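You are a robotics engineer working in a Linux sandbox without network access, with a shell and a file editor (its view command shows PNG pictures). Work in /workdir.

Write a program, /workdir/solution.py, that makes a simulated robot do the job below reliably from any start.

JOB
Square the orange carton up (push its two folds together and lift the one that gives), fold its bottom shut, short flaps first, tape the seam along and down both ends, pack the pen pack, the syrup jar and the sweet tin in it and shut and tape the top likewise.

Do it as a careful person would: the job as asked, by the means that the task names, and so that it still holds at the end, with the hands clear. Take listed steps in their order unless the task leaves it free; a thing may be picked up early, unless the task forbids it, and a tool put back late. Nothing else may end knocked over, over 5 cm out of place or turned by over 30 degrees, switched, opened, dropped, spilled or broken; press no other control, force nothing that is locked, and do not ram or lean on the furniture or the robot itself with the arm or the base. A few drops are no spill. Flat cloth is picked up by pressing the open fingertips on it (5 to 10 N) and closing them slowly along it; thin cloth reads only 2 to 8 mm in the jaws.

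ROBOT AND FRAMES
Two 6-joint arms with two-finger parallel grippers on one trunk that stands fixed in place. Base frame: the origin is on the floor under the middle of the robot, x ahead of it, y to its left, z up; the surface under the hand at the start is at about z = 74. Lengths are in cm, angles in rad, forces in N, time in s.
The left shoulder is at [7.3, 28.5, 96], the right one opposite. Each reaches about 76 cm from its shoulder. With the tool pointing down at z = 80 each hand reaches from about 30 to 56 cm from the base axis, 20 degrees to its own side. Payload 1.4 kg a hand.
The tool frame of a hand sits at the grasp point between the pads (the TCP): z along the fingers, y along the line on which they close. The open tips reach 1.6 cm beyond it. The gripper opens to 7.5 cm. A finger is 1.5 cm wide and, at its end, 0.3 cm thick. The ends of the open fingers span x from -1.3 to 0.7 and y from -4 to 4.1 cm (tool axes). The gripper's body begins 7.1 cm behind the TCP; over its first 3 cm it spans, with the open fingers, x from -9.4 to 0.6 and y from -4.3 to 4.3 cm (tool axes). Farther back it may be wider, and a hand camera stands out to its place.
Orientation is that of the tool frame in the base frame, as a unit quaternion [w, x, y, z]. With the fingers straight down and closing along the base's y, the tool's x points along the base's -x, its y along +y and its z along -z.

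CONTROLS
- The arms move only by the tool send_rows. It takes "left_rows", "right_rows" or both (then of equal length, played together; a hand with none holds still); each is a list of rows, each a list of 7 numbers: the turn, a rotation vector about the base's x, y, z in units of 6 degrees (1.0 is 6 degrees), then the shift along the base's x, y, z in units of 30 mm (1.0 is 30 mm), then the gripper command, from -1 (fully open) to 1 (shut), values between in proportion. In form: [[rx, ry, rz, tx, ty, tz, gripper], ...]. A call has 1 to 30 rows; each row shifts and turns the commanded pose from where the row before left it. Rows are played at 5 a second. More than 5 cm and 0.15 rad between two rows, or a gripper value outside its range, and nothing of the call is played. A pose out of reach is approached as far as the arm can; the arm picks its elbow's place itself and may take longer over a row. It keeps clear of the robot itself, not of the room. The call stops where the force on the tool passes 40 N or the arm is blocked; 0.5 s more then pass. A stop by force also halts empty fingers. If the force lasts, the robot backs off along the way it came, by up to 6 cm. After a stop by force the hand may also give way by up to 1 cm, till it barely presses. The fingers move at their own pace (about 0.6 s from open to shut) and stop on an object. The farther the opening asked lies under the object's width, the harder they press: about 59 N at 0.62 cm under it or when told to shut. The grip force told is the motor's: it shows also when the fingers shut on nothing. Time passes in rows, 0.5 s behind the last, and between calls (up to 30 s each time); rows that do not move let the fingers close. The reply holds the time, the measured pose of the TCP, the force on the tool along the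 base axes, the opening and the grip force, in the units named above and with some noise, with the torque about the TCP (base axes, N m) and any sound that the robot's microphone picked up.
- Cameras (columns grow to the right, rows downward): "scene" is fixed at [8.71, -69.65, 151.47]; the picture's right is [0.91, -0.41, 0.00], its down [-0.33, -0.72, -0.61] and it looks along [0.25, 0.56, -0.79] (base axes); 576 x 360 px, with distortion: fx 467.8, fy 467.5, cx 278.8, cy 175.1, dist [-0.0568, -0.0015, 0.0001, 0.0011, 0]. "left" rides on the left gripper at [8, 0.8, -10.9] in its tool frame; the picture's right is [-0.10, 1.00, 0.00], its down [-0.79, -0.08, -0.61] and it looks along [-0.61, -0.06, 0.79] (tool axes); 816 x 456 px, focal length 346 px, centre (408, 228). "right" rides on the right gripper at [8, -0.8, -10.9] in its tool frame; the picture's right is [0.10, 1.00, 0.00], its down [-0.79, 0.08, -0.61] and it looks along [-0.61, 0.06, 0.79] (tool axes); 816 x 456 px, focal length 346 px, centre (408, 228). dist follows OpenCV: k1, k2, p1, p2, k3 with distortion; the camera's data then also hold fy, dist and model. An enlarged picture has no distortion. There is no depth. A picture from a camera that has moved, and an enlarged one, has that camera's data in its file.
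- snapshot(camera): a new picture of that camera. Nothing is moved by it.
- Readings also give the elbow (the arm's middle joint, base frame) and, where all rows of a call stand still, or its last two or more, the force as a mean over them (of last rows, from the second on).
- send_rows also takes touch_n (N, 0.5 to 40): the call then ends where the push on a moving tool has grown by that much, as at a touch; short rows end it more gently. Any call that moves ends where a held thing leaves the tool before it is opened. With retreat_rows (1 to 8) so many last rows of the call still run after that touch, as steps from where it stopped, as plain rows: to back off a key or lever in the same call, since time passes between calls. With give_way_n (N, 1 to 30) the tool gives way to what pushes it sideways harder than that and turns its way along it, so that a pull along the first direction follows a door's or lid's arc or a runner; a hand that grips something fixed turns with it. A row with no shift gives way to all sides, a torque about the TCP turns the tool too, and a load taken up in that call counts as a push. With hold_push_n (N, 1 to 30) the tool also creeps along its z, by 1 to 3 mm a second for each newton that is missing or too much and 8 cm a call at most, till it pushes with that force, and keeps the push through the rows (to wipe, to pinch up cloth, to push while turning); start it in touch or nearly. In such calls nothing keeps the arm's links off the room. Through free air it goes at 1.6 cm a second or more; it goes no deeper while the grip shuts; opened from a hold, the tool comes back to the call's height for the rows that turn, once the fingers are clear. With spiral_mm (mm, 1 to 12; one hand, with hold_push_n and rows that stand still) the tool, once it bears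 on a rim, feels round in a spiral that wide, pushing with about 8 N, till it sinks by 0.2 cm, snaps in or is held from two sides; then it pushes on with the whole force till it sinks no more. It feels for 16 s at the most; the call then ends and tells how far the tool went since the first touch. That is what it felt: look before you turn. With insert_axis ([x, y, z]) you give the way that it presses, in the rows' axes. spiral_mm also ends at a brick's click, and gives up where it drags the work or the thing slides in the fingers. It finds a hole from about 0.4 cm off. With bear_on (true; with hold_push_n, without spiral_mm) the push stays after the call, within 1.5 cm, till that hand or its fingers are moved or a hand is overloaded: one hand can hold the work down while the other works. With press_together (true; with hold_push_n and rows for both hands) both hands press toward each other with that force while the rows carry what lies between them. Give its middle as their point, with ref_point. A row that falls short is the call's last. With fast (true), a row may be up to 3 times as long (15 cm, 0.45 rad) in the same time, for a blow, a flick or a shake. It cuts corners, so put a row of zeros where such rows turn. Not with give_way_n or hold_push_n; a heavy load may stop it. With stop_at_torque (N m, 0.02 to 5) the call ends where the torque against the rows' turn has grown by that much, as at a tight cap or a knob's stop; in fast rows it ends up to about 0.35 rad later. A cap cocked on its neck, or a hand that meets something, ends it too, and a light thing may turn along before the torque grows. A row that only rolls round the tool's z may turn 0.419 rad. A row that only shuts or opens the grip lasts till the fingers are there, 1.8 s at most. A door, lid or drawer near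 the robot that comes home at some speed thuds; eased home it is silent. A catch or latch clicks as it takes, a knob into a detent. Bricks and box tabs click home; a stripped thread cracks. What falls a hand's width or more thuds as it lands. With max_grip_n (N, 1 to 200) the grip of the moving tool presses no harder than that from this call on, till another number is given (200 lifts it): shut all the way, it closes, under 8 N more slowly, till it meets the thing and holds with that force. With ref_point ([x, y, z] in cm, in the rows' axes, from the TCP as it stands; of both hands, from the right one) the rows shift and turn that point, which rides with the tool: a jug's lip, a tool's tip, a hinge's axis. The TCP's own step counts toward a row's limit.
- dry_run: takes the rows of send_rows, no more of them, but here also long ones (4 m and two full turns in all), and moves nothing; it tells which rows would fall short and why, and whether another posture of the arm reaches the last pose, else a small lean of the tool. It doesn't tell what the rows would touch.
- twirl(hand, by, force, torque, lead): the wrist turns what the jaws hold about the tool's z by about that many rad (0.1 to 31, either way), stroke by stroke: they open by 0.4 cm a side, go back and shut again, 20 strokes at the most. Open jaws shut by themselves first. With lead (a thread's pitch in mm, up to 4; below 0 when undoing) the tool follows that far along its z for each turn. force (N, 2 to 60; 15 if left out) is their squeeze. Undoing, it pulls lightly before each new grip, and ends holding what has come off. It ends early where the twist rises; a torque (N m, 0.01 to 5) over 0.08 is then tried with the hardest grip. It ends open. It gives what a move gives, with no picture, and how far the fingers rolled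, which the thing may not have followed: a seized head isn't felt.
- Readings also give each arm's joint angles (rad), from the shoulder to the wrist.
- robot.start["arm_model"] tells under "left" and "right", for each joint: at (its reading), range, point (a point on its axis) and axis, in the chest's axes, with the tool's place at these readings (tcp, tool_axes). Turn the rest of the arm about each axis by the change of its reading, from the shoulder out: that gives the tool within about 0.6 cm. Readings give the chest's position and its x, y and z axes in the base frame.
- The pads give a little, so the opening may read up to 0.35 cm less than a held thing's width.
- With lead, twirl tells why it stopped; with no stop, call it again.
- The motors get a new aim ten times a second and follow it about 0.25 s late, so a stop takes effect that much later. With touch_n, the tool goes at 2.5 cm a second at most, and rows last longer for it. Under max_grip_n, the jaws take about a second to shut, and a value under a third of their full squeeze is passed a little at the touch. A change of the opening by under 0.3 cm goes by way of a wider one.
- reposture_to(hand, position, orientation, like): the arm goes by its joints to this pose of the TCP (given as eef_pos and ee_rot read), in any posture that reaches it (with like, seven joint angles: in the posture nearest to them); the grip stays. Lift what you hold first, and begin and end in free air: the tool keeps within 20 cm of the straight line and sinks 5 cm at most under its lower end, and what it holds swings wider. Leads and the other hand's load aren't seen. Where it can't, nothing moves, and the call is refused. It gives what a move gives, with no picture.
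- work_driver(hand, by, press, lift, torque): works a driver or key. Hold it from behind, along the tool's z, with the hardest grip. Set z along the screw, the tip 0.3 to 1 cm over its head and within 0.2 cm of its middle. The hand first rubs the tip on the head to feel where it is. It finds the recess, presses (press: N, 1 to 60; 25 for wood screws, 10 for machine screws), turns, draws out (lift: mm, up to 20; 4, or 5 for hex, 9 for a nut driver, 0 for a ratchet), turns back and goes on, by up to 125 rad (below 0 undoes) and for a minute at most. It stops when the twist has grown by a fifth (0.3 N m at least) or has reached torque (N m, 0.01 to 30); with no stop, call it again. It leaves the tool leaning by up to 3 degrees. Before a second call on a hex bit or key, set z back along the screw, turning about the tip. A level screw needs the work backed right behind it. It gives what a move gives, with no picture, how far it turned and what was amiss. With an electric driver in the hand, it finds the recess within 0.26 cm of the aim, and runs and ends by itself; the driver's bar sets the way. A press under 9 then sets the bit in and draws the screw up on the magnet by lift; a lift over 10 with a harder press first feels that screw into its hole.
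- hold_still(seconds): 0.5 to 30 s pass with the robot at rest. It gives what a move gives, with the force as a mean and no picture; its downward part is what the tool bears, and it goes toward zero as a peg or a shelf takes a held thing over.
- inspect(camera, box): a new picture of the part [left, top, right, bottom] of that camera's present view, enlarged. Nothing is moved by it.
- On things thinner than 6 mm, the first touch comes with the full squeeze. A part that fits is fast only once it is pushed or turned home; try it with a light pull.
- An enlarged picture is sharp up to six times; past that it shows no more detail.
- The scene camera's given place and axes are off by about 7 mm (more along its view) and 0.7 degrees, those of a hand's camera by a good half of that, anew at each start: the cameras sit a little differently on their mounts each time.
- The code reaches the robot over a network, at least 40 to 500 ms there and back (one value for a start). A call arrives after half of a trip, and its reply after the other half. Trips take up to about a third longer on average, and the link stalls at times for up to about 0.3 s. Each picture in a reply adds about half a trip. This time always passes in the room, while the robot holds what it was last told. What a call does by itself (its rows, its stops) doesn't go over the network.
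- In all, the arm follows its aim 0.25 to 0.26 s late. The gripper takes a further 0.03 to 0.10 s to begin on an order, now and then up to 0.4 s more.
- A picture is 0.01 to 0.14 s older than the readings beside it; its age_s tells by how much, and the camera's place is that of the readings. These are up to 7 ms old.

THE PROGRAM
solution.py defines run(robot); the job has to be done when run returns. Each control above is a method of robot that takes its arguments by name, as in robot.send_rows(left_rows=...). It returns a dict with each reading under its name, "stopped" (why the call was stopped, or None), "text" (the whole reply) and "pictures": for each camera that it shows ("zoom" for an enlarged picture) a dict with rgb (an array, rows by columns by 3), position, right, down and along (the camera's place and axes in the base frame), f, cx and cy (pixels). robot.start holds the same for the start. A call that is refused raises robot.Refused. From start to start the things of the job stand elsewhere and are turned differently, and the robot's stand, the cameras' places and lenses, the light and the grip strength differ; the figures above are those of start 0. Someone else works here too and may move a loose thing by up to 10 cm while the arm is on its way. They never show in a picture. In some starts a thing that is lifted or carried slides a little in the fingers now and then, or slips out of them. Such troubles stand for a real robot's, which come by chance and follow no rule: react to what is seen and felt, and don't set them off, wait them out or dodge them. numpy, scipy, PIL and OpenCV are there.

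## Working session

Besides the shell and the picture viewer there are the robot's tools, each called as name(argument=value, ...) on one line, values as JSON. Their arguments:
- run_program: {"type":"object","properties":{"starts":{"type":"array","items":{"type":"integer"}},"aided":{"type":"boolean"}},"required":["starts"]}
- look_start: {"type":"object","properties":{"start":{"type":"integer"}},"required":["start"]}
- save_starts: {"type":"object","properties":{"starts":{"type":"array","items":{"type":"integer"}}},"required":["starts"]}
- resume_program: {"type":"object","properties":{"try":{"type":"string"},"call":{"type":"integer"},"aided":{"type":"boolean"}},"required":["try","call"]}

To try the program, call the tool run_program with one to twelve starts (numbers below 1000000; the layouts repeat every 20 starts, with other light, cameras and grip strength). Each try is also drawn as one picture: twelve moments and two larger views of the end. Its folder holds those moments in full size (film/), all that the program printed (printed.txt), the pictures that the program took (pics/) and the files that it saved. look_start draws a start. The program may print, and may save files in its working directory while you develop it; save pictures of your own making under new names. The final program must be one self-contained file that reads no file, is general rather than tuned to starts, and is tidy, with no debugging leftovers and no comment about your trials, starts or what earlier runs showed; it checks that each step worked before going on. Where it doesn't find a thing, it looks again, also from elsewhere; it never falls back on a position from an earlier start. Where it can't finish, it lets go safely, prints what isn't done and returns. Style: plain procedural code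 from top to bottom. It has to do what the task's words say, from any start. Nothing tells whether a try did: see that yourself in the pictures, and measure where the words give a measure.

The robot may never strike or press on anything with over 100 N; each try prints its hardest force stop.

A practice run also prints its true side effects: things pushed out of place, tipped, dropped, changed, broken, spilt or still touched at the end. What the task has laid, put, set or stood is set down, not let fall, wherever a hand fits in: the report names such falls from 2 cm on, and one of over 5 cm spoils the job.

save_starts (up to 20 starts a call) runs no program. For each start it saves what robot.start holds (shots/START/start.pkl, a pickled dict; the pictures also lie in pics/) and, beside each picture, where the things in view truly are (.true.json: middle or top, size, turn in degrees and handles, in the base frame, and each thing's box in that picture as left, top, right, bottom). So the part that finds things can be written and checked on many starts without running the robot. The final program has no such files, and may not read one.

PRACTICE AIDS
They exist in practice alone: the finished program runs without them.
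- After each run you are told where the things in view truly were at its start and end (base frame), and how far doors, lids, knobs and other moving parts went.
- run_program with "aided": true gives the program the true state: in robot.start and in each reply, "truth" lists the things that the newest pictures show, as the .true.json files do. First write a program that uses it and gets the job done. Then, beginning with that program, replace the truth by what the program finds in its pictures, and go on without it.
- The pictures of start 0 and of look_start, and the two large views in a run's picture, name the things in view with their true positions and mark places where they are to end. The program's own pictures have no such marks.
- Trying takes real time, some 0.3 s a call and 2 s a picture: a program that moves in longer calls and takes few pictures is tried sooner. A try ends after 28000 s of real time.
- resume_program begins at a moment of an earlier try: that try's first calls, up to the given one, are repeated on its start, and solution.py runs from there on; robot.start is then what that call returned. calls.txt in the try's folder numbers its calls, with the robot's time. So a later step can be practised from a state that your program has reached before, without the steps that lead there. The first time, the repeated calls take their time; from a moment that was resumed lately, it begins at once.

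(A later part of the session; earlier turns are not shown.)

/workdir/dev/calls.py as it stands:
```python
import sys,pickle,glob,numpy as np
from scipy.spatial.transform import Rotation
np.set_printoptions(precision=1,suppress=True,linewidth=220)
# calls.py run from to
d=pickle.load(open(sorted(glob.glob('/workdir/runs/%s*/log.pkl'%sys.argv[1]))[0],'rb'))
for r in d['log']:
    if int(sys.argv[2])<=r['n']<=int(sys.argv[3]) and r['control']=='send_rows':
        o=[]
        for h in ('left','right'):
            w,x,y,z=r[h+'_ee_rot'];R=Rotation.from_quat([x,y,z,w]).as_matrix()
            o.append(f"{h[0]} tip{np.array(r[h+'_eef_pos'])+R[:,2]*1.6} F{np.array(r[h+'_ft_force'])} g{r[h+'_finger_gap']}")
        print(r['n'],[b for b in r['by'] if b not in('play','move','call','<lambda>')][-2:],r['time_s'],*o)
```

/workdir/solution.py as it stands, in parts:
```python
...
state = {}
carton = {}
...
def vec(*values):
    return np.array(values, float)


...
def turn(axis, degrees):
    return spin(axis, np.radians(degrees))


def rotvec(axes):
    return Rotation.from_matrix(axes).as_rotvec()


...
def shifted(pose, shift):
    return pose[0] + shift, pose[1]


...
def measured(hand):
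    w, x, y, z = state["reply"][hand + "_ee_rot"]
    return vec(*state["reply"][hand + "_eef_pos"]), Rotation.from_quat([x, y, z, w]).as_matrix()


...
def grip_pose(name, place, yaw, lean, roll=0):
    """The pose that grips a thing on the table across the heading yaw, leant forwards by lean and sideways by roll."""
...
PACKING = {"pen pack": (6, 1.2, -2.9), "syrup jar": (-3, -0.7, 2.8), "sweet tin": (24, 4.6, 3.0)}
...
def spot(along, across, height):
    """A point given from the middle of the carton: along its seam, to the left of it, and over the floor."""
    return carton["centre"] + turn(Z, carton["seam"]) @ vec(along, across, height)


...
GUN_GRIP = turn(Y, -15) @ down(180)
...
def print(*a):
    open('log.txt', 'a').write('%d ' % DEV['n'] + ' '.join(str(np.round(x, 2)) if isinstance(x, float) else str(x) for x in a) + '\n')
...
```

```bash
cd /workdir && ./lg "" "grip|clamp" | cut -c1-700
```

```text
#### runs/062_start0
0 == 0 0s 04:04:53|2 syr [19.3 6.8] 0|2 tap [29.6 -61.3] 5.0|2 swe [32.1 18.5] 0|2 pen [38.4 0.1] -3.0
9 == 1 7s 04:05:07
42 == 2 67s 04:06:29|45 fla [31.5 -25. ] |51 fla [37.5 -11.3] se-1|67 tub [36.5 -6.7] sh8
67 == 3 129s 04:07:50|71 held 15.08|75 inv [39.5 0.9] se-25 sh-3
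75 == 4 152s 04:08:21|81 inv [38.2 1.6] se-28 sh1 fa15 ri-2|84 pinched 3.64 22.4|86 Trying again to fold the far flap: the fingers did not pinch the far flap.|91 inv [40. 1.9] se-36 sh5 fa24 le-2 ri-1|94 held 15.64|98 inv [39.6 1. ] se-25 sh4 fa23 ri2|104 inv [44. -1.1] se-23 sh4 fa21 ne1 le-1 ri1|107 pinched 3.6 23.5|109 Trying again to fold the far flap: the fingers did not pinch the far flap.|114 inv [45.7 -0.6] se-29 sh5 fa26 ne1 le-2 ri1|117 held 15.66|121 inv [39.9 0.9] se-25 sh4 fa26 ne1 le1 ri1|127 inv [42.5 -0.9] se-18 sh4 fa22 ne1 le-1 ri1|130 pinched 3.64 21.5|132 Trying again to fold the far flap: the fingers did not pinch the far flap.|137 inv [44.1 -0.3] se-24 sh5 fa27 ne1 le-2
#### runs/062_start12
0 == 0 0s 04:05:25|2 pen [54.8 3.8] 80.0|2 syr [29.9 9.2] 0|2 swe [37.8 4.5] 0|5 tap [45.5 -63.2] 3.0
9 == 1 7s 04:05:39
39 == 2 63s 04:06:50|42 fla [38.9 -23.4] se3|48 fla [38.2 -10.8] |64 tub [37.7 -5.7] se4 sh6
64 == 3 125s 04:08:09|68 held 15.99|72 inv [40.8 1.1] se-30 sh-5
72 == 4 147s 04:08:39|78 inv [41.3 0.7] se-27 sh2 fa59 ri-1|81 pinched 1.32 19.5|86 inv [41.5 0. ] se-22 sh3 fa124 ri-1|92 inv [40. 1.2] se-27 sh3 fa92 ne57 ri-1|95 pinched 0.92 15.3|100 inv [39. 2.5] se-21 sh3 fa92 ne93 ri-1|106 inv [39.4 3.1] se-22 sh3 fa92 ne90 le46 ri2|112 inv [38.9 2.8] se-23 sh3 fa92 ne90 le46 ri47
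112 == 5 240s 04:10:42|136 far wall [11.8 0.1 -5.5]|138 top [8.9 0. 1.1] 3|143 top end [-9.3 0.4 1.3] 9|145 near [-11.7 0. -1.4] 10|146 near end [-11.7 0.3 -5.6] 11|147 ! [tape] {heard: snap}|147 off 11|153 ! [lower, let_go, set_fingers] {right hand out of reach, approached as far as the arm can: "row 1 (row 1: the arm cant take that pose from this posture; short by 0.0 cm and 0.052 rad)"}|153 Trying again to tape the seam: row 1 (row 1: the arm cant take that pose from this posture; short by 0.0 cm and 0.052 rad).|161 tap [36.2 -49.6] 50.0|164 inv [38.9 2.7] se-23 sh3 fa92 ne90 le90 ri90
164 == 6 363s 04:14:23|168 held 16.16|172 on [40.4 1.1] se-29 sh3
172 == 7 387s 04:14:53|176 held 16.15|180 upr [40.3 1.4] se-28 sh3 le1 ri2
180 == 8 412s 04:15:21|194 upr [40.2 1.4] se-29 sh3 fa-2 ne-2 le1 ri2|208 upr [40.3 1.5] se-29 sh3 fa-1 ne-1 le1 ri1|222 upr [41. 2.] se-26 sh3 fa-1 ne-1 ri1
222 == 9 496s 04:17:10|228 upr [41.2 1.8] se-26 sh3 fa57 ne-1|231 pinched 1.4 4.4|236 upr [41.1 2. ] se-26 sh3 fa93 ne-1|242 upr [39.5 3.3] se-30 sh3 fa91 ne50|245 pinched 0.88 9.7|247 Trying again to fold the near flap: the fingers did not pinch the near flap.|253 upr [39.3 3.2] se-30 sh3 fa91 ne92|259 upr [39.5 3.6] se-31 sh3 fa91 ne90 le46 ri1|262 held 15.77|266 upr [40.1 1.4] se-27 sh3 fa91 ne90 le45 ri1|272 upr [39.7 1. ] se-28 sh3 fa91 ne90 le45 ri45
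272 == 10 612s 04:19:22|285 far wall [12.1 0.2 -5.2]|287 top [8.7 -0.6 0.5] 2|292 ! [tape] {heard: snap, rip, rip}|292 top end [-9.7 -0.2 0.6] 4|294 ! [tape] {heard: snap, rip}|294 near [-11.4 -0.2 -1.6] 5|295 near end [-11.5 0.1 -5.8] 6|296 ! [tape] {heard: snap}|296 off 6|307 upr [39.6 1. ] se-28 sh3 fa91 ne90 le90 ri90|320 far wall [12. 0.4 -5.4]|322 top [8.8 -0.3 0.7] 3|327 top end [-9.5 0.4 0.9] 9|329 near [-11.5 0. -1.6] 10|330 ! [tape] {heard: rip, snap, rip}|330 near end [-11.5 0.2 -6.2] 12|331 ! [tape] {heard: snap}|331 off 12|342 upr [39.6 1. ] se-28 sh3 fa91 ne90 le90 ri90
342 == 11 809s 04:24:32
353 == end 829s 04:24:55|
#### runs/062_start19
0 == 0 0s 04:05:25|2 syr [43.1 -7.9] 0|2 pen [52.9 9.7] 44.0|2 swe [33.7 2.4] 0|2 tap [35.3 -70.3] 15.0
9 == 1 6s 04:05:38
40 == 2 67s 04:06:48|43 fla [36.1 -31.6] se20|50 fla [38.3 -11.1] se1|66 tub [37.6 -6.9] se3 sh5
66 == 3 131s 04:08:11|70 held 16.02|74 inv [40. 1.2] se-27 sh-5
74 == 4 153s 04:08:38|80 inv [38.8 1.6] se-28 sh-2 fa18 ne1 ri-2|83 pinched 2.07 12.6|88 inv [40.1 1.2] se-27 sh4 fa23 ne1 ri-1|94 inv [43. -0.9] se-22 sh3 fa23 ne1 le-2 ri1|97 pinched 3.57 22.3|99 Trying again to fold the far flap: the fingers did not pinch the far flap.|104 inv [44.1 -1. ] se-25 sh6 fa27 ne1 le-1 ri1|107 held 16.1|111 inv [40. 1.2] se-25 sh3 fa27 ne1 le1 ri1|117 inv [43.8 -0.8] se-21 sh4 fa26 ne1 ri1|120 pinched 1.08 3.9|125 inv [44. -0.7] se-20 sh3 fa67 ne1 le-1 ri1|128 held 16.11|132 inv [40.2 1. ] se-26 sh2 fa67 ne1 le1 ri1|138 inv [44. -0.8] se-25 sh2 fa67 ne1 le1 ri1|141 pinched 1.41 22.0|146 inv [44.5 -1.9] se-19 sh3 fa105 ne1 le1 ri1|149 held 16.13|153 inv [40.1 1. 
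188 == 5 409s 04:14:24|212 far wall [11.5 -0.3 -5.8]|214 top [9.2 -0.3 0.9] 0|219 top end [-9.3 -0.4 0.9] 0|221 near [-10.6 -0.5 -1.1] 0|222 near end [-10.8 -0.5 -5.5] 0|223 off 0|234 inv [40.2 0.8] se-28 sh-1 fa93 ne89 le53 ri53|247 far wall [11.6 -0.3 -5.7]|249 top [9.2 -0.4 0.9] 0|254 top end [-9.3 -0.4 0.9] 0|256 near [-10.9 -0.6 -0.9] 0|257 near end [-11. -0.6 -5.3] 0|258 off 0|269 inv [40.1 0. ] se-25 fa93 ne89 le53 ri53|282 far wall [11.5 -0.3 -5.5]|284 top [9.2 -0.6 0.8] 0|289 top end [-8.9 -0.6 0.8] 0|291 near [-10.9 -0.5 -1.2] 0|292 near end [-10.9 -0.4 -5.6] 0|293 off 0|303 inv [40.3 -0.5] se-22 sh1 fa94 ne89 le53 ri53|316 far wall [11.5 -0.3 -5.6]|318 top [9.7 -0.6 0.8] 0|323 top
#### runs/062_start4
0 == 0 0s 04:04:48|2 pen [37.7 11.9] -137.0|2 swe [55. 23.4] 0|2 tap [42.1 -57. ] 24.0|2 syr [63.6 18.1] 0
9 == 1 7s 04:05:04
29 == 2 49s 04:06:01|32 fla [38.3 -16.8] se-5|38 fla [38.2 -11.1] |45 Trying again to square the carton up: a fingertip rode over the cartons fold.|52 fla [38.2 -11. ] |68 tub [37.7 -4.7] sh3
68 == 3 127s 04:07:38|72 held 14.71|76 inv [40. 1.] se-17 sh15
76 == 4 149s 04:08:01|79 held 15.22|83 inv [40.1 1.2] se-24 sh5|89 inv [41.5 0.1] se-24 sh3 fa56 ne1|92 pinched 1.13 22.6|97 inv [41.9 -0.8] se-19 sh2 fa94 ne1|100 held 15.21|104 inv [40.4 1.2] se-26 sh3 fa94 ne1|110 inv [39.1 2.1] se-29 sh3 fa94 ne60|113 pinched 0.99 18.1|118 inv [38.6 3.3] se-22 sh3 fa93 ne95|121 held 15.22|125 inv [40.1 1.2] se-25 sh3 fa93 ne93|131 inv [40.5 1.3] se-24 sh3 fa93 ne93 le46 ri1|137 inv [40. 0.5] se-22 sh3 fa93 ne93 le46 ri46
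137 == 5 294s 04:11:09|161 far wall [12. 0.2 -5.2]|163 top [8.8 -0.6 0.5] 3|168 top end [-9.3 -0.4 1. ] 9|170 near [-11.2 -0.4 -1.1] 10|171 near end [-11.3 -0.2 -5.3] 11|172 ! [tape] {heard: snap}|172 off 11|182 inv [40. 0.8] se-23 sh3 fa93 ne93 le90 ri90
182 == 6 402s 04:14:27|186 held 14.93|190 on [40.2 0.8] se-28 sh3
190 == 7 426s 04:14:56|194 held 14.97|198 upr [40.1 0.8] se-27 sh3 le1 ri1
198 == 8 451s 04:15:26|212 upr [40.6 0.7] se-27 sh3 fa-1 ne-1 le1 ri1|227 upr [41.3 1.4] se-26 sh3 ne-1 le1 ri1|237 ! [pack, let_go, set_fingers] {left hand out of reach, approached as far as the arm can: "row 1 (row 1: the arm cant take that pose from this posture; short by 0.0 cm and 0.07 rad)"}|237 Trying again to pack the sweet tin: row 1 (row 1: the arm cant take that pose from this posture; short by 0.0 cm and 0.07 rad).|241 ! [lower, let_go, set_fingers] {left hand out of reach, approached as far as the arm can: "row 1 (row 1: the arm cant take that pose from this posture; short by 0.0 cm and 0.07 rad)"}|241 EXC Trouble("row 1 (row 1: the arm cant take that pose from this posture; sho
#### runs/062_start5
0 == 0 0s 04:04:51|2 tap [42. -56.3] -21.0|2 syr [50.7 20.3] 0|2 swe [47.5 2.7] 0|2 pen [61.1 6.4] -178.0
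9 == 1 9s 04:05:08
29 == 2 55s 04:06:07|32 fla [50.1 -21.1] se9|38 fla [38.4 -11.1] se1|46 Trying again to square the carton up: the fold slipped off the fingertips.|53 fla [38.4 -9.7] se1|69 tub [37.7 -4.7] se1 sh10
69 == 3 153s 04:08:05|73 held 14.73|77 inv [40. 0.8] se-22 sh-2
77 == 4 178s 04:08:36|83 inv [44.8 -2.3] se-4 sh3 fa-2 ri1|83 Trying again to fold the far flap: the right hand cannot reach that far.|88 inv [44.8 -2.3] se-4 sh3 fa-2 ri1|91 held 15.38|95 inv [40.6 0.9] se-24 sh7 fa-1 le1 ri1|101 inv [46.1 -1.7] se-18 sh7 fa-2 le1|101 Trying again to fold the far flap: the right hand cannot reach that far.|106 inv [46.1 -1.7] se-18 sh7 fa-2 le1|109 held 15.38|113 inv [40.2 0.8] se-25 sh3 fa-1 le1 ri1|119 inv [45.2 -2.3] se-12 sh5 fa-2 le1 ri1|119 Trying again to fold the far flap: the right hand cannot reach that far.|124 inv [45.2 -2.3] se-12 sh5 fa-2 le1 ri1|127 held 15.38|131 inv [40.4 1. ] se-25 sh3 fa-1 le1 ri1|137 inv [45.5 -2. ] se-15 sh5 fa-2 le1 ri
#### runs/062_start6
0 == 0 0s 04:04:50|2 pen [59.3 13.6] -83.0|2 swe [57.2 -6.3] 0|2 syr [34.2 9. ] 0|5 tap [49.9 -66.7] 29.0
9 == 1 7s 04:05:07
39 == 2 71s 04:06:27|42 fla [41.2 -29.6] se-12|49 fla [38.6 -11.8] se-1|65 tub [38.9 -6. ] se-5 sh5
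65 == 3 137s 04:07:54|69 held 15.74|73 inv [39.7 1.1] se-20 sh12 ne1 le2
73 == 4 161s 04:08:23|76 held 15.97|80 inv [40. 1.1] se-23 sh6 ne1 le2|86 inv [43.8 -0.5] se-20 sh2 fa27 ne1 le1|89 ! [crease] {stopped: stopped in row 16 (right hand): the held thing left the tool; the commanded pose is now the measured one, stopped in row 16 (right hand): the held thing left the tool; the commanded pose is now the measured one}|90 ! [crease] {stopped: stopped in row 1 (right hand): the held thing left the tool; the commanded pose is now the measured one, stopped in row 1 (right hand): the held thing left the tool; the commanded pose is now the measured one}|90 Trying again to fold the far flap: stopped in row 1 (right hand): the held thing left the tool; the commanded pose
202 == 5 465s 04:15:13|226 far wall [11.5 -0.1 -5.7]|228 top [8.6 -0.8 0.6] 3|233 top end [-9.4 -0.8 0.7] 9|235 near [-10.9 -0.5 -0.9] 10|236 near end [-11. -0.2 -5.3] 11|237 ! [tape] {heard: snap}|237 off 11|248 inv [39.5 0.8] se-27 sh3 fa93 ne90 le90 ri90
248 == 6 584s 04:18:16|252 held 15.78|256 on [39.5 1.1] se-30 sh3
256 == 7 609s 04:18:40|260 held 15.85|264 upr [39.7 1.1] se-29 sh3 ne1 le2 ri2
264 == 8 633s 04:19:08|278 upr [39.6 0.9] se-32 sh3 fa-2 ne-2 le1 ri1|292 upr [39.5 0.8] se-31 sh3 fa-1 ne-1 le1 ri1|306 upr [40.2 1.5] se-33 sh3 fa-1 ne-1 le1 ri1
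306 == 9 721s 04:20:51|312 upr [40.7 1.1] se-33 sh3 fa54 ne-1 le1|315 pinched 4.48 23.2|317 Trying again to fold the far flap: the fingers did not pinch the far flap.|323 upr [40.8 1. ] se-33 sh3 fa75 ne-1 le1|329 upr [44. -1.] se-31 sh3 fa75 le1 ri-2|332 pinched 1.22 22.7|337 upr [43.9 -0.5] se-31 sh3 fa92 le1 ri-1|340 held 16.0|344 upr [39.9 1.1] se-27 sh3 fa92 le1 ri-1|350 upr [39. 1.8] se-28 sh3 fa92 ne49 ri-1|353 pinched 1.24 3.3|358 upr [39.2 1.2] se-30 sh3 fa92 ne91 ri-1|364 upr [39.4 1.5] se-30 sh3 fa92 ne91 le46 ri1|370 upr [39. 1.] se-30 sh3 fa92 ne90 le46 ri44
370 == 10 871s 04:23:55|383 far wall [11.5 -0.2 -5.3]|385 top [8.5 -1.3 0.2] 3|390 top end [-9.6 -1.1 0.4] 9|392 near [-10.9 -0.8 -1.1] 10|393 near end [-10.9 -0.5 -5.4] 11|394 ! [tape] {heard: snap}|394 off 11|405 upr [38.9 1.2] se-31 sh3 fa92 ne90 le90 ri90
405 == 11 972s 04:26:36
416 == end 995s 04:27:08|
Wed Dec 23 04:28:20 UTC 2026
```

```bash
cd /workdir
echo "
def experiment():
    DEV['film']=1; DEV['cam']='left'; fold_flap('far')" | ./mk 062_start5 4
```

```text
resume at call 77
```

resume_program(try="062_start5", call=77, aided=true)

```text
start 5: the program ran to its end; ended at 206 s after 25 calls; force stops 0; side effects: none; picture: runs/063_start5/film.png
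truly, at the start (base frame, cm): orange carton middle [48.9, -13.7, 74.2], turned -81.0 degrees; pen pack middle [61.1, 6.4, 75.1], turned -178.0 degrees; orange carton inside top [44.0, -14.5, 81.8], turned -81.0 degrees; syrup jar middle [50.7, 20.3, 75.9], turned 130.0 degrees; sweet tin middle [47.5, 2.7, 75.4], turned -25.0 degrees; orange carton front bottom flap middle [39.7, -15.2, 74.2], turned to 0.0 degrees (shut 90.0, open 0.0); orange carton left bottom flap middle [39.6, -12.2, 74.8], turned to 0.0 degrees (shut 90.0, open 0.0); orange carton back bottom flap middle [42.1, -30.0, 75.1], turned to 0.0 degrees (shut 90.0, open 0.0); orange carton left wall middle [48.5, -10.7, 74.8], turned to 2.0 degrees (shut 90.0, open 0.0); orange carton back wall middle [51.3, -28.5, 75.1], turned to 178.0 degrees (shut 90.0, open 0.0); orange carton right wall middle [51.8, -31.5, 74.4], turned to 2.0 degrees (shut 90.0, open 0.0); orange carton left top flap middle [57.3, -9.3, 74.8], turned to 0.0 degrees (shut 90.0, open 0.0); orange carton front top flap middle [58.2, -12.2, 74.2], turned to 0.0 degrees (shut 90.0, open 0.0); orange carton back top flap middle [60.6, -27.0, 75.1], turned to 0.0 degrees (shut 90.0, open 0.0); red tape gun middle [47.9, -56.4, 76.9], turned -21.0 degrees
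truly, at the end (base frame, cm): orange carton middle [46.9, 5.4, 87.1], turned 171.0 degrees; pen pack middle [36.1, 20.0, 75.1], turned -179.0 degrees; orange carton front bottom flap middle [46.9, 5.3, 96.5], turned to 0.0 degrees (shut 90.0, open 0.0); orange carton back bottom flap middle [43.4, -9.5, 96.5], turned to 1.3 degrees (shut 90.0, open 0.0); orange carton left bottom flap middle [55.8, -3.9, 96.1], turned to -1.5 degrees (shut 90.0, open 0.0); orange carton right bottom flap middle [34.6, -0.4, 96.1], turned to 0.4 degrees (shut 90.0, open 0.0); orange carton right wall middle [34.6, -0.4, 87.1], turned to 85.8 degrees (shut 90.0, open 0.0); orange carton back wall middle [43.4, -9.6, 87.1], turned to 94.2 degrees (shut 90.0, open 0.0); orange carton left wall middle [55.7, -3.9, 87.1], turned to 85.8 degrees (shut 90.0, open 0.0); orange carton right top flap middle [34.6, -0.4, 78.2], turned to 0.0 degrees (shut 90.0, open 0.0); orange carton front top flap middle [46.9, 5.3, 77.8], turned to 1.2 degrees (shut 90.0, open 0.0); orange carton left top flap middle [55.7, -3.8, 78.2], turned to 0.0 degrees (shut 90.0, open 0.0); orange carton back top flap middle [43.4, -9.6, 77.8], turned to -0.1 degrees (shut 90.0, open 0.0); leaflet middle [79.1, -20.9, 87.3], turned -99.0 degrees
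truly, parts that move: orange carton front bottom flap turns from 90 (shut) to 0 (open) degrees: 0 at the start, 0 to 0.1 on the way, 0 at the end; orange carton left bottom flap turns from 90 (shut) to 0 (open) degrees: 0 at the start, -1.5 to 0.1 on the way, -1.5 at the end; orange carton back bottom flap turns from 90 (shut) to 0 (open) degrees: 0 at the start, -0.2 to 2.3 on the way, 1.3 at the end; orange carton left wall turns from 90 (shut) to 0 (open) degrees: 2 at the start, 2 to 126.7 on the way, 85.8 at the end; orange carton back wall turns from 90 (shut) to 0 (open) degrees: 178 at the start, 53.3 to 178 on the way, 94.2 at the end; orange carton right wall turns from 90 (shut) to 0 (open) degrees: 2 at the start, 2 to 126.7 on the way, 85.8 at the end; orange carton left top flap turns from 90 (shut) to 0 (open) degrees: 0 at the start, 0 to 0 on the way, 0 at the end; orange carton front top flap turns from 90 (shut) to 0 (open) degrees: 0 at the start, 0 to 1.3 on the way, 1.2 at the end
```

```bash
cd /workdir && ./lg | tr '|' '\n'; ./sheet - 3 0 6 0.7 zoom
```

```text
#### runs/063_start5
80 [45. -1.6] se-9 sh4 fa-2 l [-11.3 0.1 -1.9] F[-2.8 0.6 -1.8] r [11.1 2. 5.7] F[5.4 5.3 2.9]
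83 [45. -1.6] se-9 sh4 fa-2 l [-7.4 -0.4 1.2] F[3.3 -0.8 0.5] r [5.4 1.9 4.9] F[-0.9 -1.3 -1.6]
86 [45. -1.6] se-9 sh4 fa-2 l [-7.5 -0.3 1.2] F[-2.6 0.3 -1.7] r [3.3 1. 2.6] F[7.8 7.4 2.2]
89 [45. -1.7] se-9 sh4 fa-2 l [-8.1 -0.2 0.6] F[-0.7 0.1 -0.2] r [2.6 0.3 0.3] F[4.5 4.6 1.2]
92 [45. -2.] se-9 sh4 fa-2 l [-9.3 -0. -0.5] F[-3.9 1.2 -1.2] r [3.1 -0.1 -2.4] F[2.4 2.3 0.8]
95 [45. -2.1] se-9 sh4 fa-2 ri2 l [-10.7 0.1 -1.6] F[2. 1.2 -0.6] r [4.1 0.2 -2.7] F[0.1 2.1 6.3]
98 [45.1 -2.1] se-9 sh4 fa-2 ri1 l [-10.8 0. -1.6] F[0.9 0.7 0.2] r [6.2 2. 3.3] F[-5. -4.3 -4.3]
101 [45.1 -2.1] se-9 sh4 fa-2 ri1 l [-14.2 -0.1 -1.7] F[3.9 -0.7 0.5] r [7.2 2.1 9.6] F[-6.9 -6. -4.8]

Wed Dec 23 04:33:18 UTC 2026
/workdir/runs/063_start5 6
```

View /workdir/v/a.png

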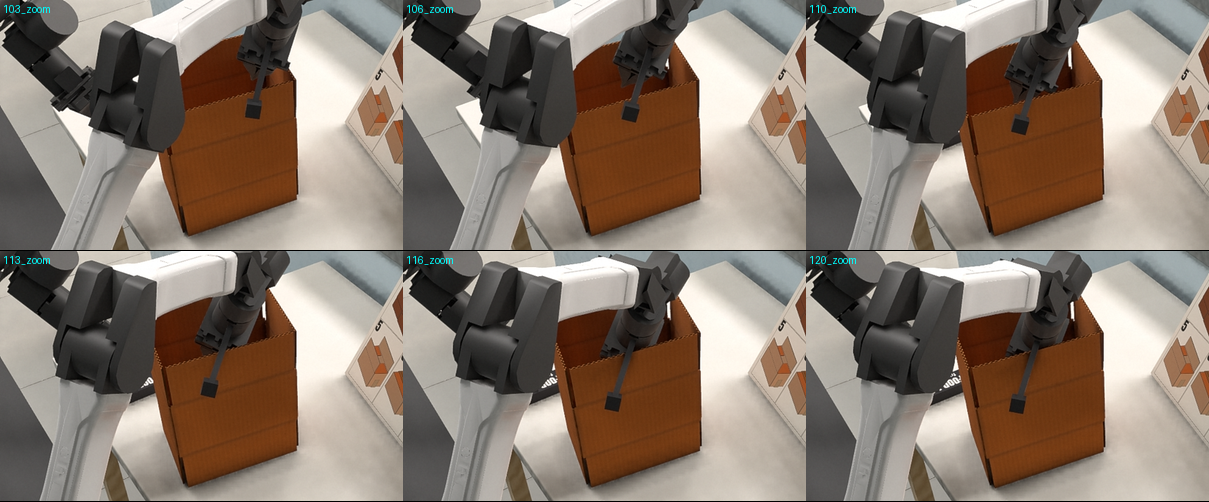

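```bash
cd /workdir && cat > dev/looks.py <<'E'
import pickle,cv2,numpy as np,glob,sys
def load(run): return pickle.load(open(sorted(glob.glob(f'/workdir/runs/{run}*/log.pkl'))[0],'rb'))
def img(l): return cv2.imdecode(l['pic']['rgb'],1)
def grid(ims,cols,sc=1,name='a'):
    ims=[cv2.resize(np.ascontiguousarray(i[:,:,::-1]),None,fx=sc,fy=sc,interpolation=cv2.INTER_AREA) for i in ims]
    ims+=[ims[0]*0]*(-len(ims)%cols)
    cv2.imwrite(f'/workdir/v/{name}.png',np.vstack([np.hstack(ims[i:i+cols]) for i in range(0,len(ims),cols)]))
E
cat > /tmp/a.py <<'E'
import sys;sys.path[:0]=['/workdir','/workdir/dev']
from solution import *
from looks import *
import builtins;print=builtins.print
ims=[]
for s in (19,12,4,6):
    L=[l for l in load(f'062_start{s}')['looks'] if l['kind']=='roller']
    ims+=[img(l)[::-1,::-1] for l in L[:2]]
    for l in L[:6]:
        g=l['truth']['tape gun'];p,A=l['pose']['right'];G=A@GUN_GRIP.T;c=p+G@vec(5.5,2,0);T=turn(Z,l['carton']['seam'])
        print(s,l['n'],'tape gun' in l['seen'],(vec(*g['centre'])-c)@T,g['yaw'],g['tilt'],(vec(*g['handles'][0])-(p+G@vec(-3.85,.3,0)))@T)
grid(ims[:4],2,.8)
E
python3 /tmp/a.py
```

```text
19 211 True [-0.5 -0.8 -0.4] -56.0 86 [-0.4 -0.2 -0.4]
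19 215 True [-0.3 -0.7 -0.1] -50.0 87 [-0.5 -0.2 -0.1]
19 246 True [-0.3 -0.6 -0.5] -53.0 87 [-0.4 -0.  -0.5]
19 250 True [-0.4 -0.6 -0.1] -51.0 87 [-0.6 -0.1 -0.2]
19 281 True [-0.5 -0.6 -0.4] -50.0 86 [-0.5  0.1 -0.5]
19 285 True [-0.3 -0.7 -0. ] -50.0 86 [-0.5 -0.1 -0.1]
12 135 True [-0.2 -0.2 -1. ] -22.0 90 [ 0.1 -0.3 -0.8]
12 139 True [-0.1 -0.3 -0.5] -15.0 91 [ 0.1 -0.4 -0.4]
12 284 True [-0.2 -0.7 -0.4] -53.0 87 [ 0.1 -0.2 -0.3]
12 288 True [-0.2 -0.6 -0. ] -52.0 88 [-0.  -0.3  0. ]
12 319 True [-0.1 -0.3 -0.6] -23.0 91 [ 0.1 -0.5 -0.5]
12 323 True [-0.2 -0.3 -0.3] -23.0 91 [-0.  -0.5 -0.2]
4 160 True [-0.5  0.1 -0. ] 1.0 93 [-0.3 -0.5  0. ]
4 164 True [-0.5  0.1  0.2] -3.0 92 [-0.5 -0.5  0.2]
6 225 True [-0.5 -0.2 -0.1] -18.0 91 [-0.7 -0.6 -0.1]
6 229 True [-0.5 -0.2  0.2] -22.0 91 [-0.8 -0.5  0.1]
6 382 True [-0.6 -0.2  0.1] -25.0 91 [-0.7 -0.5  0. ]
6 386 True [-0.7 -0.   0.3] -32.0 90 [-1.  -0.4  0.3]
```

View /workdir/v/a.png

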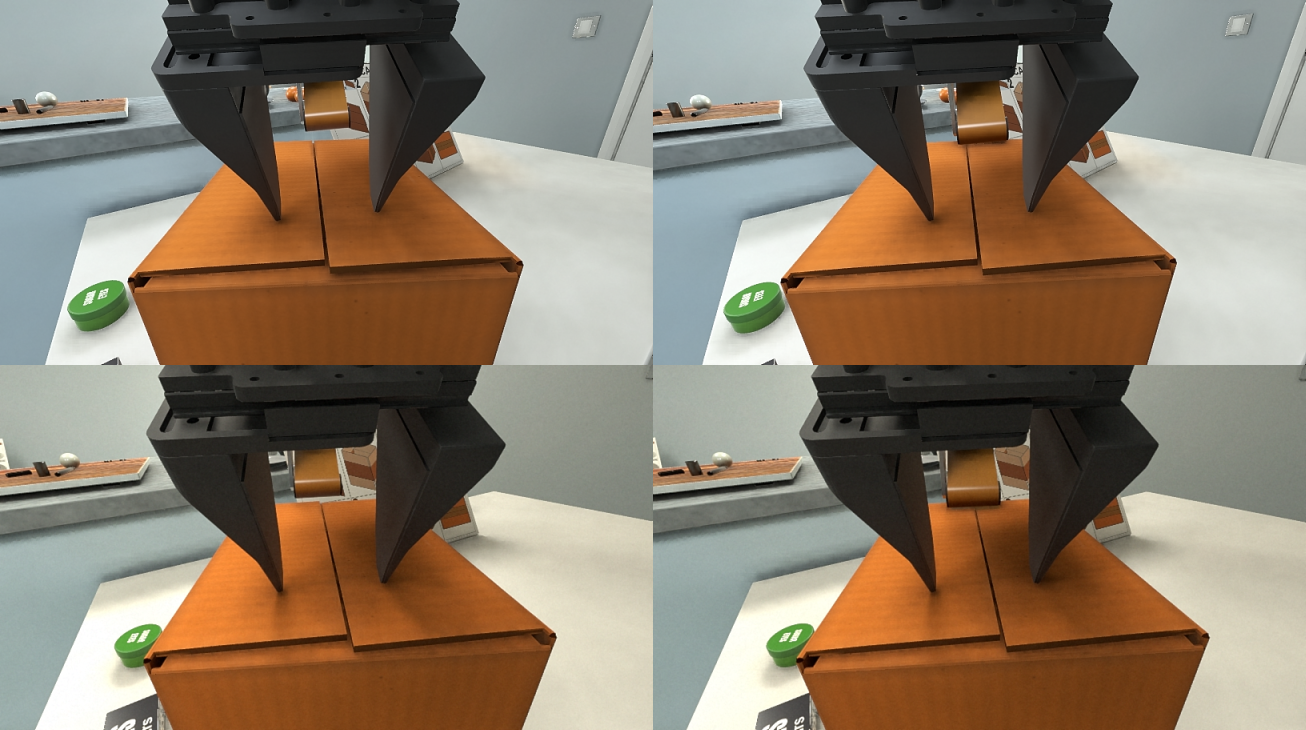

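```bash
cd /workdir && cat > /tmp/a.py <<'E'
import sys;sys.path[:0]=['/workdir','/workdir/dev']
from looks import *
ims=[]
for s,ns in ((6,(247,248,404,405)),(12,(163,306,307,341)),(4,(181,))):
    ims+=[img(l)[::-1,::-1][130:,200:620] for l in load(f'062_start{s}')['looks'] if l['n'] in ns]
grid(ims,3,1.1)
E
python3 /tmp/a.py
```

```text
(no output)
```

View /workdir/v/a.png

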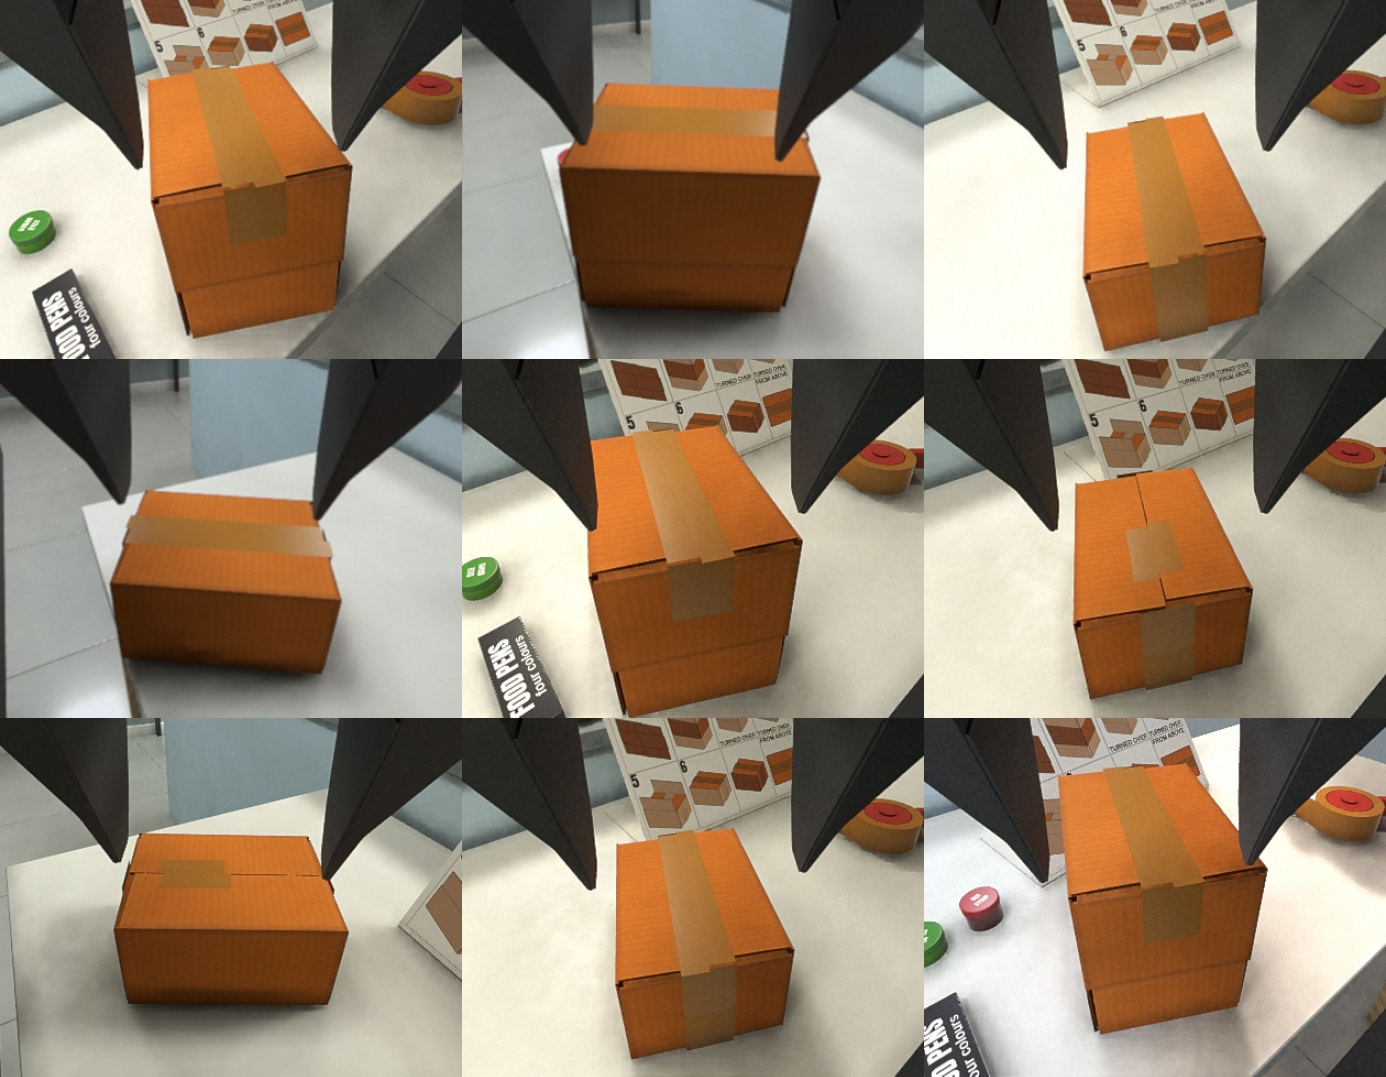

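```bash
cd /workdir && python3 dev/calls.py 062_start4 219 241 | cut -c1-110; python3 dev/calls.py 062_start12 151 154 | cut -c1-40,90-; python3 - <<'E'
import pickle
d=pickle.load(open('/workdir/runs/062_start4/log.pkl','rb'))
for r in d['log']:
    if r['n'] in (236,237,238): print(r['left_joint angles'],{k:v for k,v in r.items() if 'joints' in k})
for l in d['looks']:
    if l['n'] in (212,227): print({k:(l['truth'][k]['centre'],l['truth'][k]['tilt']) for k in ('pen pack','syrup jar')},l['true']['centre'],l['true']['seam'])
d=pickle.load(open('/workdir/runs/062_start12/log.pkl','rb'))
for r in d['log']:
    if r['n'] in (152,153,154): print(r['right_joint angles'],{k:v for k,v in r.items() if 'joints' in k})
E
tail -n 5 runs/062_start4/calls.txt | cut -c1-300
```

```text
219 ['pack', 'travel'] 496.9 l tip[48.3  4.1 98.8] F[-11.2   7.4  -7.9] g4.62 r tip[ 29.4 -16.  103.6] F[ 0.2 
220 ['pack', 'travel'] 497.9 l tip[45.9 -1.9 98.4] F[-0.3  1.1 -2.5] g4.62 r tip[ 29.4 -16.  103.6] F[0.8 0.5 
221 ['step', 'pack'] 501.8 l tip[41.1  3.3 79.9] F[10.8 -8.3 -1.1] g4.62 r tip[ 29.4 -16.  103.6] F[ 0.3 -0.5 
222 ['step', 'pack'] 503.6 l tip[42.5  2.4 77.6] F[ 3.4 -2.   1.4] g4.62 r tip[ 29.4 -16.  103.6] F[-0.3  0.  
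223 ['let_go', 'set_fingers'] 504.8 l tip[42.4  2.3 77.6] F[-2.1  1.   3.2] g5.84 r tip[ 29.4 -16.  103.6] F[0
224 ['step', 'pack'] 508.6 l tip[46.1 -1.9 98.1] F[ 3.  -2.2  1.3] g5.84 r tip[ 29.4 -16.  103.6] F[-0.8 -0.6 
225 ['settle', 'travel'] 510.6 l tip[ 23.1  11.6 104. ] F[ 1.1 -2.3  3.8] g7.5 r tip[ 29.4 -16.  103.6] F[ 0.1
228 ['take', 'travel'] 514.6 l tip[55.4 23.4 79.9] F[-1.8  0.3  1.6] g7.5 r tip[ 29.4 -16.  103.6] F[-0.2  0.1
230 ['pack', 'take'] 515.9 l tip[55.3 23.5 77. ] F[0.7 0.5 1.5] g7.5 r tip[ 29.4 -16.  103.6] F[0.4 0.  0.2] g
231 ['pack', 'take'] 517.1 l tip[55.3 23.4 74.8] F[-1.3 -0.4  0.5] g7.5 r tip[ 29.4 -16.  103.6] F[ 2.2 -0.7 -
232 ['take', 'set_fingers'] 519.1 l tip[55.3 23.3 74.7] F[-0.7  0.4  0.4] g5.06 r tip[ 29.4 -16.  103.6] F[ 0.
233 ['step', 'pack'] 520.5 l tip[54.7 23.4 81.2] F[ 4.3 -0.6 -2.6] g5.06 r tip[ 29.4 -16.  103.6] F[ 1.1 -0.4 
234 ['pack', 'travel'] 524.2 l tip[47.  -1.2 97.7] F[ 8.2 -7.1  3.4] g5.06 r tip[ 29.4 -16.  103.6] F[-0.5 -0.
235 ['step', 'pack'] 528.0 l tip[48.6  0.3 82. ] F[-1.9 -1.   3.8] g5.06 r tip[ 29.4 -16.  103.6] F[ 0.7 -0.3 
236 ['step', 'pack'] 529.8 l tip[48.3  0.9 77.9] F[-2.4  0.9  7.1] g5.06 r tip[ 29.4 -16.  103.6] F[-0.6  0.2 
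237 ['let_go', 'set_fingers'] 531.2 l tip[48.3  0.8 78.1] F[-2.1  0.4 -0.8] g6.17 r tip[ 29.4 -16.  103.6] F[ 
238 ['let_go', 'set_fingers'] 532.3 l tip[48.3  0.8 78.1] F[-2.2  1.4  0.1] g6.17 r tip[ 29.4 -16.  103.6] F[ 
239 ['lower', 'travel'] 534.9 l tip[56.5 22.4 83.1] F[-9.  -1.   4.1] g6.15 r tip[ 29.4 -16.  103.6] F[-0.2 -0
240 ['back_off', 'lower'] 536.9 l tip[57.1 23.1 78.1] F[-7.2  0.9 11.9] g6.15 r tip[ 29.4 -16.  103.6] F[ 0.1 
241 ['let_go', 'set_fingers'] 538.3 l tip[57.3 23.  78.5] F[-0.8 -0.7  0.6] g7.46 r tip[ 29.4 -16.  103.6] F[ 
151 ['lower', 'travel'] 342.7 l tip[ 32.9.8  81.3] F[-1.8  2.3 -2.5] g2.18
152 ['tape', 'lower'] 345.3 l tip[ 32.7 7  75.4] F[-3.1  2.6  2.7] g2.18
153 ['let_go', 'set_fingers'] 347.4 l ti[ 36.1 -49.7  75.4] F[-0.1 -0.5  0.1] g7.5
154 ['let_go', 'set_fingers'] 348.6 l ti[ 36.1 -49.7  75.4] F[ 0.7 -0.6  0.9] g7.5
[0.639, 0.813, 0.0, 1.47, 0.389, 1.705, 0.14] {"left joints allow a turn about the tool's z of": [2.269, -1.92]}
[0.639, 0.812, 0.0, 1.468, 0.391, 1.705, 0.14] {"left joints allow a turn about the tool's z of": [2.269, -1.92]}
[0.639, 0.812, 0.0, 1.468, 0.391, 1.705, 0.14] {"right joints allow a turn about the tool's z of": [2.793, -1.571]}
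{'pen pack': ([40.6, -1.4, 75.8], 0), 'syrup jar': ([56.0, 15.8, 75.9], 0)} [40.65  0.7   0.  ] -27.0
{'pen pack': ([41.3, -0.8, 75.8], 0), 'syrup jar': ([42.6, 3.7, 76.3], 0)} [41.3   1.35  0.  ] -26.0
[-0.846, 0.658, 0.0, 1.948, 0.555, 1.274, 1.41] {"right joints allow a turn about the tool's z of": [0.524, -3.665]}
[-0.85, 0.658, 0.0, 1.946, 0.557, 1.267, 1.41] {"right joints allow a turn about the tool's z of": [0.524, -3.665]}
[-0.85, 0.658, 0.0, 1.946, 0.557, 1.267, 1.41] {"left joints allow a turn about the tool's z of": [2.269, -2.094]}
237 531.2 s send_rows
238 532.3 s send_rows
239 534.9 s send_rows
240 536.9 s send_rows
241 538.3 s send_rows
```

```bash
cd /workdir && python3 dev/calls.py 062_start4 1 241 | grep -E "settle|let_go" | sed 's/F\[[^]]*\]//g' | cut -c1-120 | awk 'NR>3' | head -50; grep -c reposture runs/062_start4/calls.txt;  python3 dev/calls.py 062_start4 16 20 | cut -c1-110;python3 dev/calls.py 062_start4 206 209 | cut -c1-110; python3 dev/calls.py 062_start4 143 147 | cut -c1-40,90-
```

```text
18 ['let_go', 'set_fingers'] 29.2 l tip[38.1 23.5 74.4]  g7.46 r tip[ 23.6 -55.5  97.1]  g7.5
28 ['let_go', 'set_fingers'] 48.3 l tip[56.2 15.4 75.4]  g7.5 r tip[ 23.6 -55.5  97.1]  g7.5
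30 ['settle', 'travel'] 52.2 l tip[ 26.5  18.8 103.7]  g7.5 r tip[ 22.1 -42.6 102. ]  g7.5
36 ['settle', 'travel'] 64.4 l tip[ 26.1  18.6 103.4]  g7.5 r tip[ 22.2 -42.2 101.8]  g7.48
46 ['let_go', 'set_fingers'] 76.3 l tip[38.1  4.  76.1]  g2.98 r tip[ 38.3 -30.1  74. ]  g0.78
48 ['let_go', 'set_fingers'] 79.0 l tip[37.8  7.5 80.9]  g3.0 r tip[ 38.3 -29.5  74.7]  g2.94
50 ['settle', 'travel'] 82.7 l tip[ 26.   18.8 103.2]  g7.46 r tip[ 22.1 -42.1 101.9]  g7.5
66 ['settle', 'travel'] 127.2 l tip[ 22.9  11.7 103.4]  g7.5 r tip[ 29.6 -15.9 103.5]  g7.46
74 ['settle', 'travel'] 149.3 l tip[ 23.   11.5 103.3]  g7.46 r tip[ 29.4 -16.1 103.3]  g7.46
81 ['settle', 'travel'] 167.5 l tip[ 23.   11.6 103.2]  g7.5 r tip[ 29.1 -15.8 103.3]  g7.46
87 ['settle', 'travel'] 180.0 l tip[ 22.9  11.5 103.5]  g7.43 r tip[ 29.7 -16.  103.8]  g7.46
95 ['settle', 'travel'] 196.6 l tip[ 22.9  11.5 103.5]  g7.43 r tip[ 29.7 -16.  103.5]  g7.5
102 ['settle', 'travel'] 214.7 l tip[ 23.   11.8 103.3]  g7.48 r tip[ 29.4 -15.9 103.1]  g7.5
108 ['settle', 'travel'] 228.2 l tip[ 23.2  11.2 103.5]  g7.43 r tip[ 29.6 -15.8 103.4]  g7.5
116 ['settle', 'travel'] 247.5 l tip[ 23.2  11.6 103.6]  g7.46 r tip[ 29.6 -15.8 103.4]  g7.5
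123 ['settle', 'travel'] 265.7 l tip[ 23.   11.8 103.4]  g7.5 r tip[ 29.3 -16.  103.1]  g7.5
129 ['settle', 'travel'] 277.6 l tip[ 23.3  11.6 103.6]  g7.5 r tip[ 29.5 -15.9 103. ]  g7.5
135 ['settle', 'travel'] 294.1 l tip[ 22.9  11.8 103.4]  g7.48 r tip[ 29.5 -15.7 103.4]  g7.5
146 ['let_go', 'set_fingers'] 309.9 l tip[ 22.9  11.7 103.5]  g7.48 r tip[ 35.1 -50.   75.1]  g7.5
178 ['let_go', 'set_fingers'] 395.6 l tip[ 33.   26.8 100.8]  g0.0 r tip[ 35.4 -50.1  75.3]  g7.48
180 ['settle', 'travel'] 402.9 l tip[ 23.1  11.5 103.6]  g7.5 r tip[ 29.6 -16.1 103.4]  g7.48
188 ['settle', 'travel'] 426.8 l tip[ 23.1  11.7 103.8]  g7.5 r tip[ 29.5 -16.1 103.5]  g7.48
196 ['settle', 'travel'] 451.2 l tip[ 23.   11.7 103.7]  g7.43 r tip[ 29.4 -16.  103.3]  g7.48
208 ['let_go', 'set_fingers'] 473.1 l tip[40.2 -2.3 76.7]  g5.54 r tip[ 29.4 -16.  103.5]  g7.48
210 ['settle', 'travel'] 478.7 l tip[ 23.1  11.9 104. ]  g7.5 r tip[ 29.5 -16.  103.5]  g7.48
223 ['let_go', 'set_fingers'] 504.8 l tip[42.4  2.3 77.6]  g5.84 r tip[ 29.4 -16.  103.6]  g7.48
225 ['settle', 'travel'] 510.6 l tip[ 23.1  11.6 104. ]  g7.5 r tip[ 29.4 -16.  103.6]  g7.48
237 ['let_go', 'set_fingers'] 531.2 l tip[48.3  0.8 78.1]  g6.17 r tip[ 29.4 -16.  103.6]  g7.48
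238 ['let_go', 'set_fingers'] 532.3 l tip[48.3  0.8 78.1]  g6.17 r tip[ 29.4 -16.  103.6]  g7.48
241 ['let_go', 'set_fingers'] 538.3 l tip[57.3 23.  78.5]  g7.46 r tip[ 29.4 -16.  103.6]  g7.48
0
16 ['lower', 'travel'] 26.0 l tip[37.7 23.6 80.6] F[-6.6  1.5  0.2] g4.45 r tip[ 23.6 -55.5  97.1] F[ 0.4 -0.4
17 ['shift', 'lower'] 28.0 l tip[38.1 23.5 74.4] F[-2.1  1.3  2.9] g4.45 r tip[ 23.6 -55.5  97.1] F[ 0.  -0.4 
18 ['let_go', 'set_fingers'] 29.2 l tip[38.1 23.5 74.4] F[ 0.8 -0.2  0.9] g7.46 r tip[ 23.6 -55.5  97.1] F[-0.
19 ['shift', 'lower'] 30.6 l tip[37.9 23.5 81.2] F[-1.   0.4 -1. ] g7.46 r tip[ 23.6 -55.5  97.1] F[0.2 0.6 0.
20 ['take', 'travel'] 33.4 l tip[63.9 18.3 80.2] F[-13.6   2.8  -0.3] g7.46 r tip[ 23.6 -55.5  97.1] F[0.4 0.8
206 ['step', 'pack'] 469.8 l tip[40.  -2.2 79.6] F[-8.9  7.9 -0.8] g4.43 r tip[ 29.4 -16.  103.5] F[-0.2 -0.4 
207 ['step', 'pack'] 471.6 l tip[40.3 -2.3 76.6] F[ 7.3 -6.   4.4] g4.43 r tip[ 29.4 -16.  103.5] F[-0.9 -0.8 
208 ['let_go', 'set_fingers'] 473.1 l tip[40.2 -2.3 76.7] F[-1.3  2.5  0.2] g5.54 r tip[ 29.4 -16.  103.5] F[ 
209 ['step', 'pack'] 476.7 l tip[45.6 -1.7 97.3] F[-1.9  2.3 -3.7] g5.54 r tip[ 29.4 -16.  103.5] F[ 0.3  0.  
143 ['step', 'shift'] 303.6 l tip[ 22.9 -57.1  80.9] F[-9.4  6.3 -5.5] g2.18
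144 ['lower', 'travel'] 306.1 l tip[ 22.3 -50.   81.3] F[-3.   0.3 -3.7] g2.18
145 ['shift', 'lower'] 308.4 l tip[ 22.90.   75.3] F[-2.4  0.8  2. ] g2.18
146 ['let_go', 'set_fingers'] 309.9 l tip[ 35.1 -50.   75.1] F[-2.5  0.   0. ] g7.5
147 ['shift', 'lower'] 311.3 l tip[ 22.9 -49.8  82. ] F[ 1.3 -0.7 -1.4] g7.5
```

```bash
cd /workdir && cat > /tmp/a.py <<'E'
import sys;sys.path[:0]=['/workdir','/workdir/dev']
from solution import *
from looks import *
import builtins;print=builtins.print
for run in ('062_start4','062_start6','062_start12'):
    d=load(run);names=iter(PACKING)
    for i,r in enumerate(d['log']):
        if r['by'][-4:-1]==['pack','let_go','set_fingers']:
            n=next(names);carton.update([l for l in d['looks'] if l['n']<r['n'] and 'true' in l][-1]['true']);lean,al,ac=PACKING[n];T=turn(Z,carton['seam'])
            p=shifted(grip_pose(n,spot(al,ac,0),carton['seam'],lean,4*np.sign(ac)),Z*.7)
            state['reply']=d['log'][i-1];m=measured('left');nx=[l for l in d['looks'] if l['n']>r['n'] and 'true' in l]
            print(run,n,'dp',(m[0]-p[0])@T,'dr',np.degrees(rotvec(m[1]@p[1].T))@T,'F',vec(*state['reply']['left_ft_force'])@T,'T',vec(*state['reply']['left_ft_torque'])@T*100,*(['moved',(nx[0]['true']['centre']-carton['centre'])@T,'at',(vec(*nx[0]['truth'][n]['centre'])-nx[0]['true']['centre'])@T] if nx else []))
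E
python3 /tmp/a.py
```

```text
062_start4 pen pack dp [0.3 0.3 1.2] dr [-0.1 -0.5  0. ] F [ 9.2 -2.   4.4] T [18.1 30.5  0. ] moved [0.5 0.2 0. ] at [ 0.9 -1.9 75.8]
062_start4 syrup jar dp [ 1.5 -0.5  1.2] dr [-1.1 -3.7  0.1] F [ 3.9 -0.2  1.4] T [-4.9 -5.9  1. ] moved [0.3 0.9 0. ] at [ 0.1  2.7 76.3]
062_start4 sweet tin dp [ 1.6 -0.3  2.4] dr [-0.8 -3.8 -0.1] F [-2.6 -0.2  7.1] T [ -5.7 -38.4  -4. ]
062_start6 pen pack dp [-0.1 -0.2  1.5] dr [-0.  -0.3 -0.7] F [0.2 0.5 4.6] T [12.1 31.8 -6. ] moved [ 0.  -0.2  0. ] at [ 1.3 -2.4 75.8]
062_start6 syrup jar dp [ 1.1 -0.6  1. ] dr [-1.1 -3.2 -0.3] F [ 1.8 -0.6  2. ] T [-7.7 -8.4  2. ] moved [ 0.  -0.1  0. ] at [ 0.6  2.9 76.2]
062_start6 sweet tin dp [ 1.3 -0.5  2.7] dr [-0.3 -3.7 -0.5] F [-6.9 -0.8  8.4] T [ 10.  -30.2   7. ] moved [0.2 0.9 0. ] at [ 5.6  2.4 77.4]
062_start12 pen pack dp [-0.2  0.1  1. ] dr [-0.1 -0.5 -0. ] F [3.7 0.9 4.4] T [17.9 34.4 -6. ] moved [-0.1 -0.   0. ] at [ 1.1 -2.3 75.8]
062_start12 syrup jar dp [ 0.9 -0.5  1. ] dr [-0.8 -3.  -0.2] F [-1.9  0.1  2.3] T [-6.4 -7.   6. ] moved [0.1 0.1 0. ] at [ 0.3  2.6 76.3]
062_start12 sweet tin dp [ 1.4 -0.4  2.2] dr [-0.2 -4.2  0.3] F [ 0.9 -1.7  8.1] T [  3.5 -18.7   4. ] moved [0.4 0.8 0. ] at [ 4.9  2.6 77.4]
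```

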